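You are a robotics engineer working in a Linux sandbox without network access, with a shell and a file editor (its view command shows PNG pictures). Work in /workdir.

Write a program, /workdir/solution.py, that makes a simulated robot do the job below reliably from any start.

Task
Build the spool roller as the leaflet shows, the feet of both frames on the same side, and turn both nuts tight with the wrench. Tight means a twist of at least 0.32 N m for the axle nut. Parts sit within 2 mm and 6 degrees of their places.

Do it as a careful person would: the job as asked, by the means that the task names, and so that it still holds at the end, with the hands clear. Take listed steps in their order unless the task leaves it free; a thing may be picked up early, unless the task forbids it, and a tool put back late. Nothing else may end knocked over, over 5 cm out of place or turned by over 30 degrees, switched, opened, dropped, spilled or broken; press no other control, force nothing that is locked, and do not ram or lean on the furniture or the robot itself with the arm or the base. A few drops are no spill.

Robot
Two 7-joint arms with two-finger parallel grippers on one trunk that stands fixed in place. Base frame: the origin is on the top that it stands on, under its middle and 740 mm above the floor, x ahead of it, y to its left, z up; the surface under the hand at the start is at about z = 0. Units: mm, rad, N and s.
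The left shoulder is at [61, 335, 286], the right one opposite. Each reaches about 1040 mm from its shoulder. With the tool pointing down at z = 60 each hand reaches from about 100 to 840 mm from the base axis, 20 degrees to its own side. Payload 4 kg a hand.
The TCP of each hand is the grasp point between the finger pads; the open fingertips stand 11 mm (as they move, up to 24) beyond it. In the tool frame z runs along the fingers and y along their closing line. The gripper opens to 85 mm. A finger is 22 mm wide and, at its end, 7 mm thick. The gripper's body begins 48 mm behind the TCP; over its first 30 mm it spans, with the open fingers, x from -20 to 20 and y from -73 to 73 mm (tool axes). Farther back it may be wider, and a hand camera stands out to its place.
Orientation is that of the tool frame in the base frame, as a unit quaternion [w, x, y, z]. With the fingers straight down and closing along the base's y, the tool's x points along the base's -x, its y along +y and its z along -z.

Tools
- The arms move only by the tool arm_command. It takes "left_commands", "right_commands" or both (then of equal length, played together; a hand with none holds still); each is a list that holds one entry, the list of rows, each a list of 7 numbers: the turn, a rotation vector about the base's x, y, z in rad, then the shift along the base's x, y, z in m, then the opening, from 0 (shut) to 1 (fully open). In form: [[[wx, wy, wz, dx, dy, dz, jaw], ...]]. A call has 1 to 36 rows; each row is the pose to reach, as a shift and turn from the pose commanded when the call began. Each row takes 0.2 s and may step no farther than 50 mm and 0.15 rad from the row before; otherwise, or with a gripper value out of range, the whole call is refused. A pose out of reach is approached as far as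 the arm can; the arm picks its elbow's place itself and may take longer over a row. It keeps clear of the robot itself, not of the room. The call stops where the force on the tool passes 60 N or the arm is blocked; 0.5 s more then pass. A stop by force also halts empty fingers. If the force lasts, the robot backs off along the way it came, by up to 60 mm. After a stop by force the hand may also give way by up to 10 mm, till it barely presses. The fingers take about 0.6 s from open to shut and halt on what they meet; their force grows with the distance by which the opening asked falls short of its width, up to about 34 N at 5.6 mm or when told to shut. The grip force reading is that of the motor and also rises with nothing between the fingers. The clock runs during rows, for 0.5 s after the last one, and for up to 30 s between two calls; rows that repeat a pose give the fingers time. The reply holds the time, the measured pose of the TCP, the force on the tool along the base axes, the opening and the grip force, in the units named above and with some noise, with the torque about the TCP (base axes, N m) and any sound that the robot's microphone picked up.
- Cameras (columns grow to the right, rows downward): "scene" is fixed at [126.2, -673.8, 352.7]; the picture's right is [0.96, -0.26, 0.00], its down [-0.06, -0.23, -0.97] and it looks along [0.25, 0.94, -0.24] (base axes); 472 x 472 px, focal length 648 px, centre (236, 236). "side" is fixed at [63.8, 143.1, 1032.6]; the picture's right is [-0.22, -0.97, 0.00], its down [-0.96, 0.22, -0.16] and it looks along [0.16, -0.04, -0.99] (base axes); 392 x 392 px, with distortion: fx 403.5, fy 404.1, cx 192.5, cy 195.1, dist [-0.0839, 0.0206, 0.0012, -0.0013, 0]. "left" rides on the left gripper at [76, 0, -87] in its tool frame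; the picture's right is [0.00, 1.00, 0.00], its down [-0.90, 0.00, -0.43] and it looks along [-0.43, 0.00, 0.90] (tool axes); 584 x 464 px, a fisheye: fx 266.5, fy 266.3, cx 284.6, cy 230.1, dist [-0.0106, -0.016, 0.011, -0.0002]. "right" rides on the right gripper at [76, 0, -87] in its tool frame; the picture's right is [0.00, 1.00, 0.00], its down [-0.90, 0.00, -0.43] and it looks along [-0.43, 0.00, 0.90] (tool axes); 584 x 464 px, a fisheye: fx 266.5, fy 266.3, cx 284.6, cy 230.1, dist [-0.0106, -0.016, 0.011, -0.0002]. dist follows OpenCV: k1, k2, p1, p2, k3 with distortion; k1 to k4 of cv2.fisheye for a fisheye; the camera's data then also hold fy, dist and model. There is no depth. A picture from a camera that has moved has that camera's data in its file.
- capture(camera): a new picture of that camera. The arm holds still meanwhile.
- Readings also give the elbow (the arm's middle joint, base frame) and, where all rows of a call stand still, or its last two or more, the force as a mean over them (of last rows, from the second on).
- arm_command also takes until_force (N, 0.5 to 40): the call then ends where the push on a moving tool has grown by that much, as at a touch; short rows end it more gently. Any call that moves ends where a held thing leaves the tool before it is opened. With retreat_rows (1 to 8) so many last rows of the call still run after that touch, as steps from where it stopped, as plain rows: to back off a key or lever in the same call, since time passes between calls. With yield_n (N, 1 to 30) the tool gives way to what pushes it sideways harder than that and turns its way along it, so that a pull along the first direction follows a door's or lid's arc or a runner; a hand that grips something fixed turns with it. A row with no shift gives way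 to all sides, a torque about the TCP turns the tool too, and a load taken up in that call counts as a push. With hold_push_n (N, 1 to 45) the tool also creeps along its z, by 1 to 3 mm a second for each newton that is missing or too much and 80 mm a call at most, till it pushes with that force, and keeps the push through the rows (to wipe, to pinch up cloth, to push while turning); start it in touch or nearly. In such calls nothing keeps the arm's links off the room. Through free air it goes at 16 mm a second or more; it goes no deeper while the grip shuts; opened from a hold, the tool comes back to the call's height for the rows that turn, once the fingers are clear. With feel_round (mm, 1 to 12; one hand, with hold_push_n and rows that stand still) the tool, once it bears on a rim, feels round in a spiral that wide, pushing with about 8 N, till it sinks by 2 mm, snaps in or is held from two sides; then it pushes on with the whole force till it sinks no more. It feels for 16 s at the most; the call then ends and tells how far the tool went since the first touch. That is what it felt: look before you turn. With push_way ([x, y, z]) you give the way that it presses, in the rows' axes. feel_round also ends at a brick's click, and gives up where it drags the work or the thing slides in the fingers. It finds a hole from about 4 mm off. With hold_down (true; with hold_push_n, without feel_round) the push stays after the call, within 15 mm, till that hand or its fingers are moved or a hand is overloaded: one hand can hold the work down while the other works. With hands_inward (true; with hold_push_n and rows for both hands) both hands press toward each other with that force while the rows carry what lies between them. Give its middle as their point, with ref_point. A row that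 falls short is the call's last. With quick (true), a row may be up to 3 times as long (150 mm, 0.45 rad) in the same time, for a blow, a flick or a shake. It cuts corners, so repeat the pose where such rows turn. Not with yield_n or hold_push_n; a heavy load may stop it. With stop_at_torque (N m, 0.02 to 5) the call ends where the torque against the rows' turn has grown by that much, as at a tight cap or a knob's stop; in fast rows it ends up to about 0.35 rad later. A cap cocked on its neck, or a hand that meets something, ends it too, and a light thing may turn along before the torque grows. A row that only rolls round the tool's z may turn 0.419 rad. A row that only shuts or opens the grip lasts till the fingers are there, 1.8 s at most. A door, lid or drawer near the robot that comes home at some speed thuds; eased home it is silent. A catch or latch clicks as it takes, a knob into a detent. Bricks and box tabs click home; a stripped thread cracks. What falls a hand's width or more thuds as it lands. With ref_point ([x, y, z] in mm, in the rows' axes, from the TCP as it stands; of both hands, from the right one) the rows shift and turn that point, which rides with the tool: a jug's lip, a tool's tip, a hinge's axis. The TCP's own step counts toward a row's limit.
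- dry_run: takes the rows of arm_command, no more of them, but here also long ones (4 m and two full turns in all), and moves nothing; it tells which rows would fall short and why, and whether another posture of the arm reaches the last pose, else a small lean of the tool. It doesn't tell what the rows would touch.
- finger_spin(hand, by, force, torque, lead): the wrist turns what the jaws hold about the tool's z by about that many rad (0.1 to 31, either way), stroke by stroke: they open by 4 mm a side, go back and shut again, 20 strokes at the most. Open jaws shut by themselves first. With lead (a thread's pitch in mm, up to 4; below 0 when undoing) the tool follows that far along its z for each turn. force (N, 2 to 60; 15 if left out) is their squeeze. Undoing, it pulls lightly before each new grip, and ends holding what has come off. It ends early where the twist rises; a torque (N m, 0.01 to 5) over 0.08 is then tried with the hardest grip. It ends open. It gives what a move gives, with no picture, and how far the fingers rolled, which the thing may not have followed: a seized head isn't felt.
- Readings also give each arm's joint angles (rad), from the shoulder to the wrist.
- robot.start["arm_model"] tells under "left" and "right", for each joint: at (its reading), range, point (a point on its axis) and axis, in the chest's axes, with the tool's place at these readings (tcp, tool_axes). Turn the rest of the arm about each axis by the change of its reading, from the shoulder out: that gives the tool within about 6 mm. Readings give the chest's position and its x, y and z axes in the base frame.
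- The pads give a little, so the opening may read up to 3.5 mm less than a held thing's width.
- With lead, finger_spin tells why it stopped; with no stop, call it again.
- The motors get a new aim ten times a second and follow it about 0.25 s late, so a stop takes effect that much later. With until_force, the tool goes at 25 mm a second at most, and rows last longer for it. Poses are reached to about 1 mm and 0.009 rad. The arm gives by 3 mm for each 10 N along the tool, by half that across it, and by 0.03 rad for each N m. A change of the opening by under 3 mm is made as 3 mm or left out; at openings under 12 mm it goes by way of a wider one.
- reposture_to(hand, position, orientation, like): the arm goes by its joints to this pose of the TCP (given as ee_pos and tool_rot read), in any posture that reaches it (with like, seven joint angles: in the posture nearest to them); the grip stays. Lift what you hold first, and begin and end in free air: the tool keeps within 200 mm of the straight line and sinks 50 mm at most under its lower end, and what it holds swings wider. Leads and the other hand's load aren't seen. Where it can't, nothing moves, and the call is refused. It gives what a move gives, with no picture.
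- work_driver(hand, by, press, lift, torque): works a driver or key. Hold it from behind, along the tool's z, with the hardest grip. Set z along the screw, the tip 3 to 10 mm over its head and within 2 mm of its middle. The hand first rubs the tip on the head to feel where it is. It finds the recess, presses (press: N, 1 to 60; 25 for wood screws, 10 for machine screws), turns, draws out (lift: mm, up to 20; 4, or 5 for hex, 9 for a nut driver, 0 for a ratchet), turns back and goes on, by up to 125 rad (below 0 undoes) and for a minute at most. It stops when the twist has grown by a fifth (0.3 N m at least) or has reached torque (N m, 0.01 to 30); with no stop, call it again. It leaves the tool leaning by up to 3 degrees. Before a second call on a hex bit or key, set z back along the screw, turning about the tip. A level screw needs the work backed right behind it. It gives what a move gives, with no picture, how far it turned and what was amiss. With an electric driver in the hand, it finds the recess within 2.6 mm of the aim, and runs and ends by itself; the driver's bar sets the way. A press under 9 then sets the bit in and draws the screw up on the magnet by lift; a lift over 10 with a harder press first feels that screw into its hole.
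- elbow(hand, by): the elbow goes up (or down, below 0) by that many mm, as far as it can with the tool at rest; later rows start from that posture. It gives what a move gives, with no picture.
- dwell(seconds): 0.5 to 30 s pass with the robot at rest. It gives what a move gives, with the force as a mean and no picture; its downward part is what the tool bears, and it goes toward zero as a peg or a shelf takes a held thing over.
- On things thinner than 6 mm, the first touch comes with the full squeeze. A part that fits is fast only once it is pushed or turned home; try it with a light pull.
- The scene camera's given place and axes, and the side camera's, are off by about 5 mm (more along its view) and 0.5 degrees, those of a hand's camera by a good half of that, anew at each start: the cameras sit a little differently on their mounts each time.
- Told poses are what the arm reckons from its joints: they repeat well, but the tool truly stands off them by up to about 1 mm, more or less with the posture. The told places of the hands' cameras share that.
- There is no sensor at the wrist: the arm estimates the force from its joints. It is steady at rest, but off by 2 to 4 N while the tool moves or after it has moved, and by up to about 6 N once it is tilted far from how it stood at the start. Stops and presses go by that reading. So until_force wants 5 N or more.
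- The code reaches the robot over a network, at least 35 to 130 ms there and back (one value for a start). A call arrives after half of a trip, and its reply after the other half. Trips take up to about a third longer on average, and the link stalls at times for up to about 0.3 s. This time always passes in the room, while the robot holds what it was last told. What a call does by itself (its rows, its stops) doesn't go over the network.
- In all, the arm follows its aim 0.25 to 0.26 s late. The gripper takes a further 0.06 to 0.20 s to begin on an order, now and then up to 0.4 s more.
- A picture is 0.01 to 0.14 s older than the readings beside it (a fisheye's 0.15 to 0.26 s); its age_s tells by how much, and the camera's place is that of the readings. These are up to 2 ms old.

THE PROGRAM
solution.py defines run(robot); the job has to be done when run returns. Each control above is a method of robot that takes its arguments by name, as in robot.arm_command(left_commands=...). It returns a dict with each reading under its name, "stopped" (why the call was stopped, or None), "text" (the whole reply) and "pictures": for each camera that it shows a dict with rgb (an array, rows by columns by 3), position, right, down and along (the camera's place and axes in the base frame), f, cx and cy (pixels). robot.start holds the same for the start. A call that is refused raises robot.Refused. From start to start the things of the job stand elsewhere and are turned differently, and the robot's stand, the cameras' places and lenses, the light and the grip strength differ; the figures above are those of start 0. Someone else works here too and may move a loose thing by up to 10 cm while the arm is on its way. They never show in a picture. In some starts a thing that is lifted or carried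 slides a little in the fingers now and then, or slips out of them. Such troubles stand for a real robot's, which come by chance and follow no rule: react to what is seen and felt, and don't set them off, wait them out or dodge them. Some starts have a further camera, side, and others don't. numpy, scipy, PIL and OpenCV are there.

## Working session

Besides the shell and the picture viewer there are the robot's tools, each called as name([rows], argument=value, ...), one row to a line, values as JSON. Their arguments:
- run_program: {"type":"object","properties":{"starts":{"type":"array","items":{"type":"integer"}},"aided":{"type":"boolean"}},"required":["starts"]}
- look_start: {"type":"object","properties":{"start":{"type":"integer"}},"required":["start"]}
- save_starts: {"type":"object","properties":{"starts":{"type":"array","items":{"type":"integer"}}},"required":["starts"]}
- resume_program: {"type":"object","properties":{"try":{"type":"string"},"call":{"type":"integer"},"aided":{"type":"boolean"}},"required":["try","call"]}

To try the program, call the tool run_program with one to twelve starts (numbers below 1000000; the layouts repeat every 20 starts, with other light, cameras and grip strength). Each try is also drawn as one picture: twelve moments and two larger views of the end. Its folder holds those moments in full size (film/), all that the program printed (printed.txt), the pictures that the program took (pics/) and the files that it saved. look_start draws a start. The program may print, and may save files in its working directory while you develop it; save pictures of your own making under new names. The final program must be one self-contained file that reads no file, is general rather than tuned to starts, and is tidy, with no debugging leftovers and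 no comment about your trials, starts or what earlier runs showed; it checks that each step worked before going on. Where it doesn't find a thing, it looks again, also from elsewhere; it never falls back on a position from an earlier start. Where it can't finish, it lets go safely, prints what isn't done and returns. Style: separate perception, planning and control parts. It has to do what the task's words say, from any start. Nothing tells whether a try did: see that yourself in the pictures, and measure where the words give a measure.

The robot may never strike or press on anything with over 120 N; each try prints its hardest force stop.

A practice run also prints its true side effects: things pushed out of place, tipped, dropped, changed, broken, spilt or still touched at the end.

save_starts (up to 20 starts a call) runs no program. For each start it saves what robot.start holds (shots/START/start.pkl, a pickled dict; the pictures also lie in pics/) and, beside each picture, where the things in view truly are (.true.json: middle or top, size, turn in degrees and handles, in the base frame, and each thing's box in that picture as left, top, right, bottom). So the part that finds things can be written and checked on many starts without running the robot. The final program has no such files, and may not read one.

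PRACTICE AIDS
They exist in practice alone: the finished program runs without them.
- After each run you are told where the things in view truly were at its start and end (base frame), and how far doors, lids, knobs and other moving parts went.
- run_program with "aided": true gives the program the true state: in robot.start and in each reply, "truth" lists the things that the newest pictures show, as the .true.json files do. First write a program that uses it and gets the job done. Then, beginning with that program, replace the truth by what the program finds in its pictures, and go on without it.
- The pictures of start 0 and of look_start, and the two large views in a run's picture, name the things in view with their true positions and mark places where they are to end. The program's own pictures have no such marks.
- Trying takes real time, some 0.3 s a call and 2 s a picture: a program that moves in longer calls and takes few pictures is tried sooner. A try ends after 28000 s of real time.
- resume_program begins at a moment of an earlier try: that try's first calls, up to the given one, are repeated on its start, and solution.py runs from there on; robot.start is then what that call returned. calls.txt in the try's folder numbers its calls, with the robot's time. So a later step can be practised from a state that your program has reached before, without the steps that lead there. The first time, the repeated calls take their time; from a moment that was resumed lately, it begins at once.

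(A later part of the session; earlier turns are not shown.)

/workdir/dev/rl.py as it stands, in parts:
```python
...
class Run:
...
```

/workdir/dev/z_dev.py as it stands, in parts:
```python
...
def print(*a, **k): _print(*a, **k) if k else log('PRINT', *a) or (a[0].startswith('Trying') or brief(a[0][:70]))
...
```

```bash
cd /workdir && cat src/d_control.py; cat dev/z_dev.py; cat dev/y2.py; cat dev/rl.py; cat dev/ed.py; cat dev/lg.sh
```

```text
# ======================================================================================
# Control
# ======================================================================================

FULLY_OPEN = 85.0
ROLL_ROW = 0.4      # a row that only rolls the tool may turn it this far
GIVE = 0.75         # the most that the arm yields to a push from below, for each N
DRAG_GIVE = 12.0    # how far it yields while it pushes a bearing along an axle
SPIN_SQUEEZE = 8.0  # the fingers only run a nut down; it is for the spanner to tighten it
DRIFT = 0.33        # as it yields, the tool moves away from the shoulder by this share of that


class Arm:
    """One arm with its gripper and its camera."""

    def __init__(self, robot, side):
        self.robot, self.side = robot, side
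        self.limb = Limb(robot.start["arm_model"][side], robot.start["chest position"])
        self.read(robot.start)
        self.mount = Mount(robot.start["pictures"][side], self.place, self.axes)
        self.aim, self.aim_axes = self.place, self.axes     # as last commanded: rows count from there
        self.opening = min(self.width, FULLY_OPEN)          # as last asked
        self.held = None                                    # the part between the fingers, in the tool frame
        self.resting = self.calibrated = False

    def read(self, reply):
        def reading(name):
            return np.array(reply[f"{self.side}_{name}"], float)
        self.place, self.width = reading("ee_pos"), float(reading("gripper_width"))
        self.axes = Rotation.from_quat(np.roll(reading("tool_rot"), -1)).as_matrix()
        self.force, self.torque = reading("wrist_force"), reading("wrist_torque")
        self.roll = np.pi + reading("joint angles")[6] * (1 if self.side == "right" else -1)
        self.stopped = reply.get("stopped")

    @property
    def pose(self):
        return Pose.of(self.place, self.axes)

    @property
    def aimed(self):
        return Pose.of(self.aim, self.aim_axes)

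    def correct_aim(self, share=1.0):
        """Moves the reckoned aim by this share toward the measured pose."""
        self.aim = self.aim + share * (self.place - self.aim)
        self.aim_axes = turn(share * turn_vector(self.axes @ self.aim_axes.T)) @ self.aim_axes

    def play(self, rows, **options):
        """Plays rows of a turn and a shift, both counted from the aim."""
        listed = [[*map(float, spin), *(float(d) / 1000 for d in shift), self.opening / FULLY_OPEN] for spin, shift in rows]
        self.read(self.robot.arm_command(**{f"{self.side}_commands": [listed]}, **options))
        self.aim, self.aim_axes = self.aim + rows[-1][1], turn(rows[-1][0]) @ self.aim_axes
        if self.stopped:
            self.correct_aim()
        if self.held and self.width < 4:
            name, self.held = self.held.kind.name, None
            raise Trouble(f"the {name} slipped out of the fingers")

    def follow(self, poses, **options):
        """Moves through poses, one for each row; tells whether it was stopped on the way."""
        while poses:
            rows = [np.array([turn_vector(pose.axes @ self.aim_axes.T), pose.place - self.aim]) for pose in poses[:33]]
            rows = list(itertools.takewhile(lambda row: np.linalg.norm(row[0]) < 2.9, rows))
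            lead_in = int(np.max(np.linalg.norm(rows[0], axis=1) / [0.145, 48])) + 1
            self.play([rows[0] * k / lead_in for k in range(1, lead_in)] + rows, **options)
            if self.stopped:
                return True
            if not options and np.linalg.norm(self.place - self.aim) > 15:
                self.correct_aim()
                raise Trouble(f"the {self.side} arm fell short of its pose")
            poses = poses[len(rows):]
        return False

    def move(self, poses):
        """Moves through poses in free air."""
        if self.follow(poses + poses[-1:]):
            raise Trouble(f"the {self.side} arm met something on its way")
        self.correct_aim(0.3 if np.linalg.norm(self.place - self.aim) < 1.5 else 1.0)

    def go(self, goal, step=12.0):
        for _ in range(2):
            self.move(line(self.pose, goal, step))
            if np.linalg.norm(self.place - goal.place) < 1.5:
                return

    def rise(self, by, step=20.0):
        self.go(self.aimed.at(self.place[2] + by), step)

    def touch(self, goal, force, gentle=6.0):
        """Goes down toward a pose, slowly over its last stretch, till it meets that force; tells whether it did."""
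        start = self.aimed
        slow = goal.shifted(np.clip(start.place[2] - goal.place[2], 0, gentle) * UP)
        fast = line(start, slow, 5) if start.place[2] > slow.place[2] + 0.5 else []
        return self.follow(fast + line(fast[-1] if fast else start, goal, 1.6), until_force=force)

    def press(self, goal, force, touch=0.0, stop=True):
        """Pushes something from so far above a pose straight down; tells how far above that pose it got.

        With a hard stop there, the rows lead on beyond it till the force is reached."""
        heights = np.r_[np.arange(150, 0, -5), np.arange(0, -(GIVE * force + 3) * stop - 1, -2.5)]
        heights = heights[heights < self.aim[2] - goal.place[2] - 1]
        gives = np.clip(touch - heights, 0, DRAG_GIVE) + np.maximum(-heights - DRAG_GIVE, 0)
        inward = DRIFT * unit(at_height(self.limb.shoulder - goal.place, 0))
        if not self.follow([goal.shifted(z * UP + give * inward) for z, give in zip(heights, gives)], until_force=force):
            self.follow([goal.at(self.place[2])] * 2, until_force=force)
        return self.place[2] - goal.place[2]

    def nudge(self, shift):
        self.play([(np.zeros(3), shift)])

    def grip(self, opening):
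        self.opening = float(opening)
        self.nudge(np.zeros(3))

    def release(self):
        self.held = None
        self.grip(opening_for(self.width))

    def spin(self, angle):
        """Rolls the upright tool, clockwise as seen from above."""
        count = int(abs(angle) / ROLL_ROW) + 1
        self.play([(-UP * angle * k / count, np.zeros(3)) for k in [*range(1, count + 1), count]])

    def spin_down(self, angle):
        """Turns a nut down its thread stroke by stroke; tells whether it got snug on the way."""
        self.read(self.robot.finger_spin(hand=self.side, by=float(min(angle, 31)), force=SPIN_SQUEEZE, lead=THREAD_PITCH))
        self.correct_aim()
        self.opening = min(self.width, FULLY_OPEN)
        return "too hard" in (self.stopped or "")

    def twist_about(self, pivot):
        """The torque, in N m, with which the tool's load resists a clockwise turn about an upright axis."""
        return (self.torque + np.cross(self.place - pivot, self.force) / 1000)[2]

    def look(self):
        self.read(self.robot.dwell(seconds=0.5))
        picture = self.robot.capture(camera=self.side)["pictures"][self.side]
        return View(picture, self.place, self.width, self.mount)
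# ---- development hooks
import os, sys, pickle, time, traceback
np.set_printoptions(precision=2, suppress=True, linewidth=250)
START = int(os.getcwd().split('start')[-1].split('_')[0]) if 'start' in os.getcwd() else 0
DEV = dict(t=0, job=None, truth=[], looks=[], line=[], recov=0, calls=0)
LOG = open('log.txt', 'w', buffering=1)
def log(*a): print('%6.1f' % DEV['t'], *a, file=LOG)
def brief(s): DEV['line'].append(s); log('##', s)
def chain():
    f, out = sys._getframe(2), []
    while f and len(out) < 4:
        n = f.f_code.co_name
        if n not in ('follow', 'move', 'play', 'w', '<listcomp>') and not n.startswith('_'): out.append(n)
        f = f.f_back
    return '<'.join(out)
class Abort(Exception): pass
T0 = time.time(); WALL = 125 * 60
_read, _play = Arm.read, Arm.play
def _pl(self, rows, **o):
    DEV['aim'] = self.aim + rows[-1][1]; _play(self, rows, **o)
Arm.play = _pl
def _r(self, reply):
    DEV['t'] = reply.get('t', 0); DEV['calls'] += 1; _read(self, reply); p = self.pose; DEV['reply'] = reply
    extra = [l for l in reply.get('text', '').split('\n') if l and not l.startswith(('t:', 'left_', 'right_', 'chest', 'stopped', 'truth'))]
    log(self.side[0], chain(), self.place, 'y%.1f t%.1f r%.0f' % (p.yaw / DEG, p.tilt / DEG, self.roll / DEG), 'd', np.round(self.place - DEV.get('aim', self.place), 1), 'F', self.force, 'T', self.torque, 'w', self.width, (self.stopped or '')[:90], extra or '', 'W%.0f' % (time.time() - T0))
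    if time.time() - T0 > WALL: raise Abort()
Arm.read = _r
def snap(b): return b and (b.kind.name, b.place.copy(), b.axes.copy(), b.score)
def _look(self):
    self.read(self.robot.dwell(seconds=0.5)); r = self.robot.capture(camera=self.side); pic = r['pictures'][self.side]
    tr = r.get('truth') or []; DEV['truth'] = tr['things'] if isinstance(tr, dict) else tr; sc = DEV['job'].scene
    DEV['looks'].append(dict(side=self.side, t=DEV['t'], why=chain(), tcp=self.place, w=self.width, pic={k: v for k, v in pic.items() if k != 'rgb'}, mount=dict(self.mount.__dict__),
        frame=snap(sc.frame), board=snap(sc.board), loose=[snap(b) for b in sc.loose], mounted=[snap(b) for b in sc.mounted], held=snap(self.held), truth=DEV['truth'], leaflet=sc.leaflet and sc.leaflet.__dict__))
    pickle.dump(DEV['looks'], open('looks.pkl', 'wb')); log('look', len(DEV['looks']) - 1)
    return View(pic, self.place, self.width, self.mount)
Arm.look = _look
TN = {'spacer': 'axle spacer', 'roller': 'flanged roller', 'bearing': 'skate bearing', 'nut': 'axle nut', 'side frame': 'side frame', 'spanner': 'spanner', 'axle frame': 'axle frame'}
def vs(b):
    c = b.to_world([*on_handle([76.5, 0]), 0] if b.kind is SPANNER else [0, -9 if b.kind in (SIDE_FRAME, AXLE_FRAME) else 0, 52 * (b.kind is AXLE_FRAME)])
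    T = [t for t in DEV['truth'] if t['name'] == TN[b.kind.name]]
    t = min(T, key=lambda t: np.linalg.norm(c - t['centre']), default=None)
    return f'{b.kind.name} {b.place} {"up" if b.upright else "lying"} s{b.score:.2f}' + (f' truth-est {t["centre"] - c} tilt {t["tilt"]}' if t else '')
def wrapm(cls, name, after):
    f = getattr(cls, name)
    def w(self, *a, **k):
        r = f(self, *a, **k); after(self, r, *a); return r
    setattr(cls, name, w)
wrapm(Scene, 'look_again', lambda s, r, p, v: log('look_again', r and vs(r), r and 'moved %.1f' % apart(r.place, p.place)) or ((r is None or apart(r.place, p.place) > 6) and brief('MOVED(%s)' % (r and round(apart(r.place, p.place))))))
wrapm(Scene, 'refit_frame', lambda s, r, *a: log('refit', r, vs(s.frame), 'yaw %.2f' % (s.frame.yaw / DEG)) or (r or brief('NOFRAME')))
wrapm(Scene, 'in_hand', lambda s, r, h, v: log('in_hand', h.place, '->', r.place, vs(r.carried_by(v.hand[0]))) or (np.linalg.norm(r.place - h.place) > 1.5 and brief('HAND%.1f' % np.linalg.norm(r.place - h.place))))
wrapm(Scene, 'height_over', lambda s, r, seat, v: log('height', vs(replace(seat.carried_by(s.frame)))) or brief('h-' if r is None else 'h%.1f' % r))
wrapm(Job, 'survey', lambda s, r: [log('part', vs(b)) for b in s.scene.loose] and log(s.scene.leaflet) or brief('found%d%s' % (len(s.scene.loose), '' if s.scene.leaflet else ' NOLEAFLET')))
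wrapm(Job, 'calibrate', lambda s, r, v: log('mount', s.arm.mount.place, turn_vector(s.arm.mount.told_axes.T @ s.arm.mount.axes) / DEG))
wrapm(Job, 'feel_for', lambda s, r, g, *e: (apart(r.place, g.place) > 0.1 or e[-1] != 'axle') and brief('PROBE%s%.1f' % (e[-1][0], apart(r.place, g.place))))
wrapm(Job, 'push_home', lambda s, r, *a: brief('f%.1f' % r))
wrapm(Job, 'feel_tip', lambda s, r, g: log('feel_tip %.2f' % (r.place[2] - g.place[2])))
wrapm(Job, 'feel_nut', lambda s, r, *a: brief('n-' if r is None else 'n%.1f' % r))
wrapm(Arm, 'spin_down', lambda s, r, a: log('spin', a, DEV['reply']['text'][:400].split('\n')[0], '|', s.stopped) or brief('spin%.0f%s' % (a, 'S' if r else '')))
wrapm(Job, 'stroke', lambda s, r, *a: brief('TIGHT' if r else 'flat'))
wrapm(Job, 'centre_roller', lambda s, r, *a: brief('CENTRE'))
wrapm(Arm, 'press', lambda s, r, *a: log('press ended %.2f' % r))
_pick = Job.pick
def _p(self, part, g):
    brief(f'|{g.arm.side[0]}{part.kind.name[:4]}{"" if g.direct else "*"}' + (f'/{g.pose.tilt / DEG:.0f}' if g.pose.tilt else '')); log('grasp', g.pose, g.held.place, g.cost); _pick(self, part, g)
Job.pick = _p
_recover = Job.recover
def _rec(self, trouble):
    brief(f'[{trouble}]'); DEV['recov'] += 1
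    if DEV['recov'] > MAX_RECOV: raise Abort()
    _recover(self, trouble)
Job.recover = _rec
_init = Job.__init__
def _i(self, robot): DEV['job'] = self; _init(self, robot)
Job.__init__ = _i
MAX_RECOV = 5
_run, _print = run, print
def print(*a, **k): _print(*a, **k) if k else log('PRINT', *a) or (a[0].startswith('Trying') or brief(a[0][:70]))
def run(robot):
    t0 = time.time()
    try: _run(robot)
    except Abort: brief('ABORT')
    except Exception: brief(traceback.format_exc()[-700:])
    _print(' '.join(DEV['line']), 't=%.0f wall=%.0f' % (DEV['t'], time.time() - t0))
# ---- spanner experiment
def facts(tag):
    arm = DEV['job'].arm; r = arm.robot.capture(camera=arm.side); tr = r.get('truth') or []; tr = tr['things'] if isinstance(tr, dict) else tr
    DEV['looks'].append(dict(DEV['looks'][-1], side=arm.side, t=DEV['t'], why='facts ' + tag, tcp=arm.place, w=arm.width, pic={k: v for k, v in r['pictures'][arm.side].items() if k != 'rgb'}, mount=dict(arm.mount.__dict__), truth=tr, held=snap(arm.held)))
    log('FACTS', len(DEV['looks']) - 1, tag, ' '.join('%s%s y%.1f t%.1f' % (t['name'].split()[-1 if 'nut' in t['name'] else 0], np.array(t['centre']), t['yaw'], t['tilt']) for t in tr if t['name'] in ('axle nut', 'spanner', 'axle frame') or 'board' in t['name'] or 'jig' in t['name']))
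def _spin_down(self, angle):
    facts('before spin')
    kw = [dict(force=6.0), dict(force=10.0, torque=0.06), dict(force=4.0, torque=0.03)][START % 3]
    self.read(self.robot.finger_spin(hand=self.side, by=float(min(angle, 31)), lead=THREAD_PITCH, **kw))
    self.correct_aim(); self.opening = min(self.width, FULLY_OPEN)
    log('spin', kw, angle, repr(self.stopped), [l for l in DEV['reply']['text'].split('\n') if not l.startswith(('left_', 'right_', 'chest', 'truth'))]); facts('after spin')
    st = self.stopped or ''
    import re
    brief('spin%.0f' % angle + (('S' + ''.join(re.findall(r'([\d.]+) N m', st)[:1])) if st else ''))
    return bool(st) and 'nothing' not in st
Arm.spin_down = _spin_down
wrapm(Arm, 'spin', lambda s, r, a: facts('after own spin %.2f' % a))
def _stroke(self, pivot):
    arm, start = self.arm, self.arm.aimed
    limit = [0.9, 1.3, 2.0][START // 3 % 3] if self.tight else SPANNER_TWIST
    free = arm.twist_about(pivot); f0 = arm.force; facts('stroke start, pivot %s' % pivot); top = 0
    for k, angle in enumerate(np.arange(0.04, FLAT + 0.08, 0.04)):
        arm.follow([start.turned(-angle, pivot)] * 2)
        tw = arm.twist_about(pivot) - free; top = max(top, tw)
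        log('STEP %.2f twist %.2f lag %.3f dF %s' % (angle, tw, wrap(arm.pose.yaw - arm.aimed.yaw), arm.force - f0))
        if k % 4 == 3 or tw > 0.25: facts('step')
        tight = tw > limit or (top > 0.8 and tw < top - 0.3)
        if tight: break
    arm.follow([start.turned((0.12 if tight else 0.06) - angle, pivot)] * 2)
    log('UNLOADED twist %.2f' % (arm.twist_about(pivot) - free)); facts('unloaded')
    brief('%s%.2f@%.2f' % ('TIGHT' if tight else 'flat', top, angle))
    DEV['strokes'] = DEV.get('strokes', 0) + 1
    if DEV['strokes'] > 9: raise Abort()
    return tight or top > 0.8
Job.stroke = _stroke
wrapm(Job, 'tighten', lambda s, r, *a: facts('after tighten'))
wrapm(Job, 'hover', lambda s, r, seat: seat.kind is SPANNER and (log('jaw goal', s.arm.held.carried_by(r).place, s.arm.held.carried_by(r).yaw / DEG) or facts('hover')))
wrapm(Job, 'pick', lambda s, r, part, g: part.kind is SPANNER and (log('spanner believed', vs(s.arm.held.carried_by(s.arm.pose)), s.arm.held.carried_by(s.arm.pose).yaw / DEG) or facts('picked')))
wrapm(Job, 'tighten_both', lambda s, r: facts('laid down'))
_withdraw = Job.withdraw
def _wd(self):
    pickle.dump(DEV['looks'], open('looks.pkl', 'wb')); _withdraw(self)
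Job.withdraw = _wd
"""reload looks of a real run"""
from ds import *
S=globals(); src(S,'a-e')
KINDS={k.name:k for k in (AXLE_FRAME,SIDE_FRAME,SPACER,ROLLER,BEARING,NUT,SPANNER,BOARD)}
def body(s): return s and Body(KINDS[s[0]],s[1].copy(),s[2].copy(),s[3])
class Run:
    def __init__(s,name):
        s.d='/workdir/runs/'+name; s.L=pickle.load(open(s.d+'/looks.pkl','rb')); s.st=int(name.split('start')[1])
        fs=sorted(glob.glob(s.d+'/pics/*.png'),key=lambda f:int(os.path.basename(f).split('_')[0])); s.fs=[f for f in fs if not os.path.basename(f).startswith('000_')]
    def view(s,k):
        l=s.L[k]; m=Mount.__new__(Mount); m.__dict__.update(l['mount'])
        return View(dict(l['pic'],rgb=cv2.imread(s.fs[k])[...,::-1].copy()),l['tcp'],l['w'],m)
    def scene(s,k):
        l=s.L[k]; sc=Scene(); sc.frame,sc.board=body(l['frame']),body(l['board']); sc.loose=[body(b) for b in l['loose']]; sc.mounted=[body(b) for b in l['mounted']]
        sc.leaflet=l['leaflet'] and Slope(**l['leaflet']); return sc
    def held(s,k): return body(s.L[k]['held'])
    def planner(s,k):
        st=pickle.load(open(f'/workdir/shots/{s.st%20}/start.pkl','rb'))
        class R: start=st
        arms=[Arm(R,h) for h in('right','left')]
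        for a in arms: a.calibrated=True; a.roll=np.pi; a.resting=a.side!=s.L[k]['side']
        return Planner(s.scene(k),arms)
    def truth(s,k,name): return [t for t in s.L[k]['truth'] if name in t['name']]
def sub(path, old, new):
    path='/workdir/src/'+{'a':'a_geometry.py','b':'b_perception.py','c':'c_planning.py','d':'d_control.py','e':'e_job.py'}[path] if len(path)==1 else path
    s=open(path).read(); assert s.count(old)==1,(path,old,s.count(old)); open(path,'w').write(s.replace(old,new))
def between(path, a, b, new):
    path='/workdir/src/'+{'a':'a_geometry.py','b':'b_perception.py','c':'c_planning.py','d':'d_control.py','e':'e_job.py'}[path] if len(path)==1 else path
    s=open(path).read(); assert s.count(a)==1,(a,s.count(a)); i=s.index(a); j=s.index(b,i+1) if b else len(s); open(path,'w').write(s[:i]+new+s[j:])
#!/bin/bash
# lg.sh run_start from to
sed -E 's/\["(right|left) joints allow[^"]*"\]//; s/<mount|<build|<run//g; s/ +/ /g; s/\[ /[/g; s/ \]/]/g' /workdir/runs/$1/log.txt | awk -v a=$2 -v b=$3 '$1>=a && $1<=b' | cut -c1-${4:-200}
```

```bash
cd /workdir && cat dev/ds.py; cat dev/t15.py; cat dev/sp.py; python - <<'E'
import sys; sys.path.insert(0,'dev')
import os; os.chdir('dev')
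from rl import *
for st in (152,153,154,155,158,160,162,163):
    r=Run('012_start%d'%st)
    print(st,len(r.L),len(r.fs),[(k,l['why'][:22]) for k,l in enumerate(r.L) if ('facts' in l['why'] and 'step' not in l['why'] and 'spin' not in l['why']) or (l['held'] and l['held'][0]=='spanner' and 'facts' not in l['why'])])
E
```

```text
import json,glob,pickle,sys,os,numpy as np,cv2
sys.path.insert(0,'/workdir/dev')
from cam import load
np.set_printoptions(precision=2,suppress=True,linewidth=200)
def src(g,parts='ab'):
    for f in sorted(glob.glob('/workdir/src/[%s]_*.py'%parts)): exec(compile(open(f).read(),f,'exec'),g)
def views008(S,st,run='008'):
    d=f'/workdir/runs/{run}_start{st}'
    caps=[json.loads(l) for l in open(d+'/caps.jsonl')]
    fs=sorted(glob.glob(d+'/pics/*_right.png'))[1:]
    m=S['Mount'](load(fs[0]),np.array(caps[0]['p']),np.array(caps[0]['R']))
    V=[S['View'](load(f),c['p'],c['w'],m) for c,f in zip(caps,fs)]
    tr={}
    if os.path.exists(d+'/truth.pkl'):
        for t in pickle.load(open(d+'/truth.pkl','rb')):
            for x in (t or []): tr[(x['name'],tuple(x['centre']))]=x
    return m,V,list(tr.values())
def draw(S,view,bodies,scale=3,others=(),crop=None):
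    im=cv2.resize(view.rgb[...,::-1].copy(),None,fx=scale,fy=scale,interpolation=cv2.INTER_CUBIC)
    for b in bodies:
        e=S['find_edges'](b,view,[o for o in others if o is not b],2)
        for p,q,s in zip(view.project(b.to_world(e.points)),e.found,e.strength):
            cv2.circle(im,tuple(np.round((p+.5)*scale-.5).astype(int)),1,(0,0,255) if s>.5 else (0,0,0),-1)
    if crop is not None:
        c=((view.project(np.array(crop[0],float))+.5)*scale).astype(int); h=crop[1]
        im=cv2.copyMakeBorder(im,h,h,h,h,0)[max(c[1],0):max(c[1],0)+2*h,max(c[0],0):max(c[0],0)+2*h]
        if im.shape[:2]!=(2*h,2*h): im=np.zeros((2*h,2*h,3),np.uint8)
    return im
def tile(ims,cols,out):
    ims=list(ims)
    while len(ims)%cols: ims.append(ims[0]*0)
    cv2.imwrite(out,np.vstack([np.hstack(ims[i:i+cols]) for i in range(0,len(ims),cols)]))
import sys; sys.path.insert(0,'dev')
from rl import *
ims=[]
for a in sys.argv[2:]:
    st,k=a.split(':'); r=Run('012_start'+st); k=int(k); im=cv2.imread(r.fs[k]); 
    im=cv2.resize(im[0:330,130:450],None,fx=1.5,fy=1.5,interpolation=cv2.INTER_CUBIC); cv2.putText(im,a,(5,20),0,.7,(0,0,255),2); ims.append(im)
tile(ims,4,sys.argv[1])
import sys,re
f=open('/workdir/runs/%s/log.txt'%sys.argv[1]).read().split('\n'); t0=float(sys.argv[2]) if len(sys.argv)>2 else 0; t1=float(sys.argv[3]) if len(sys.argv)>3 else 1e9
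tw=[]
for l in f:
    l=re.sub(r' +',' ',l).replace('[ ','[').replace(' ]',']').strip()
    try: t=float(l.split()[0])
    except: continue
    if not t0<=t<=t1: continue
    m=re.search(r'STEP ([\d.]+) twist ([-\d.]+) lag ([-\d.]+)',l)
    if m: tw.append('%s/%d'%(m[2],float(m[3])*1000)); continue
    if 'FACTS' in l:
        l=re.sub(r'\.(?=[ \]])','',l).replace('.0 ',' ').replace('.0','')
        l=re.sub(r'roller\[[^]]*\] y\S* t\S*','',l)
        if ' step ' in l and len(tw)<8: continue
        print(l.replace('FACTS ',''),' '.join(tw)); tw=[]
    elif re.search(r'##|jaw goal|believed|spin \{',l): print(l[:200])
152 94 139 [(73, 'facts picked'), (74, 'hover<tighten<tighten_'), (75, 'facts hover'), (76, 'facts stroke start, pi'), (84, 'facts unloaded'), (85, 'facts stroke start, pi'), (91, 'facts unloaded'), (92, 'facts after tighten'), (93, 'hover<tighten<tighten_')]
153 78 78 [(71, 'facts picked')]
154 129 129 [(78, 'facts picked'), (79, 'hover<tighten<tighten_'), (80, 'facts hover'), (81, 'facts stroke start, pi'), (89, 'facts unloaded'), (90, 'facts stroke start, pi'), (100, 'facts unloaded'), (101, 'facts after tighten'), (102, 'hover<tighten<tighten_'), (103, 'facts hover'), (104, 'facts stroke start, pi'), (112, 'facts unloaded'), (113, 'facts stroke start, pi'), (126, 'facts unloaded'), (127, 'facts after tighten'), (128, 'facts laid down')]
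155 73 73 []
158 131 131 [(75, 'facts picked'), (76, 'hover<tighten<tighten_'), (77, 'facts hover'), (78, 'facts stroke start, pi'), (89, 'facts unloaded'), (90, 'facts after tighten'), (91, 'hover<tighten<tighten_'), (92, 'facts hover'), (93, 'facts stroke start, pi'), (102, 'facts unloaded'), (103, 'facts stroke start, pi'), (116, 'facts unloaded'), (117, 'facts stroke start, pi'), (128, 'facts unloaded'), (129, 'facts after tighten'), (130, 'facts laid down')]
160 96 128 [(73, 'facts picked'), (74, 'hover<tighten<tighten_'), (75, 'facts hover'), (76, 'facts stroke start, pi'), (84, 'facts unloaded'), (85, 'facts stroke start, pi'), (93, 'facts unloaded'), (94, 'facts after tighten'), (95, 'hover<tighten<tighten_')]
162 89 148 [(73, 'facts picked'), (74, 'hover<tighten<tighten_'), (75, 'facts hover'), (76, 'facts stroke start, pi'), (86, 'facts unloaded'), (87, 'facts after tighten'), (88, 'hover<tighten<tighten_')]
163 161 179 [(72, 'facts picked'), (73, 'hover<tighten<tighten_'), (74, 'facts hover'), (75, 'facts stroke start, pi'), (83, 'facts unloaded'), (84, 'facts stroke start, pi'), (92, 'facts unloaded'), (93, 'facts stroke start, pi'), (101, 'facts unloaded'), (102, 'facts stroke start, pi'), (110, 'facts unloaded'), (111, 'facts stroke start, pi'), (120, 'facts unloaded'), (121, 'facts stroke start, pi'), (129, 'facts unloaded'), (130, 'facts stroke start, pi'), (138, 'facts unloaded'), (139, 'facts stroke start, pi'), (157, 'facts unloaded'), (159, 'facts picked'), (160, 'hover<tighten<tighten_')]
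```

```bash
cd /workdir && python dev/t15.py /tmp/a.png 154:78 154:80 154:81 154:89 154:103 154:104 158:75 158:77 158:78 158:92 158:93 163:75 && python - <<'E'
import cv2
print(cv2.imread('/tmp/a.png').shape)
E
```

```text
(1485, 1920, 3)
```

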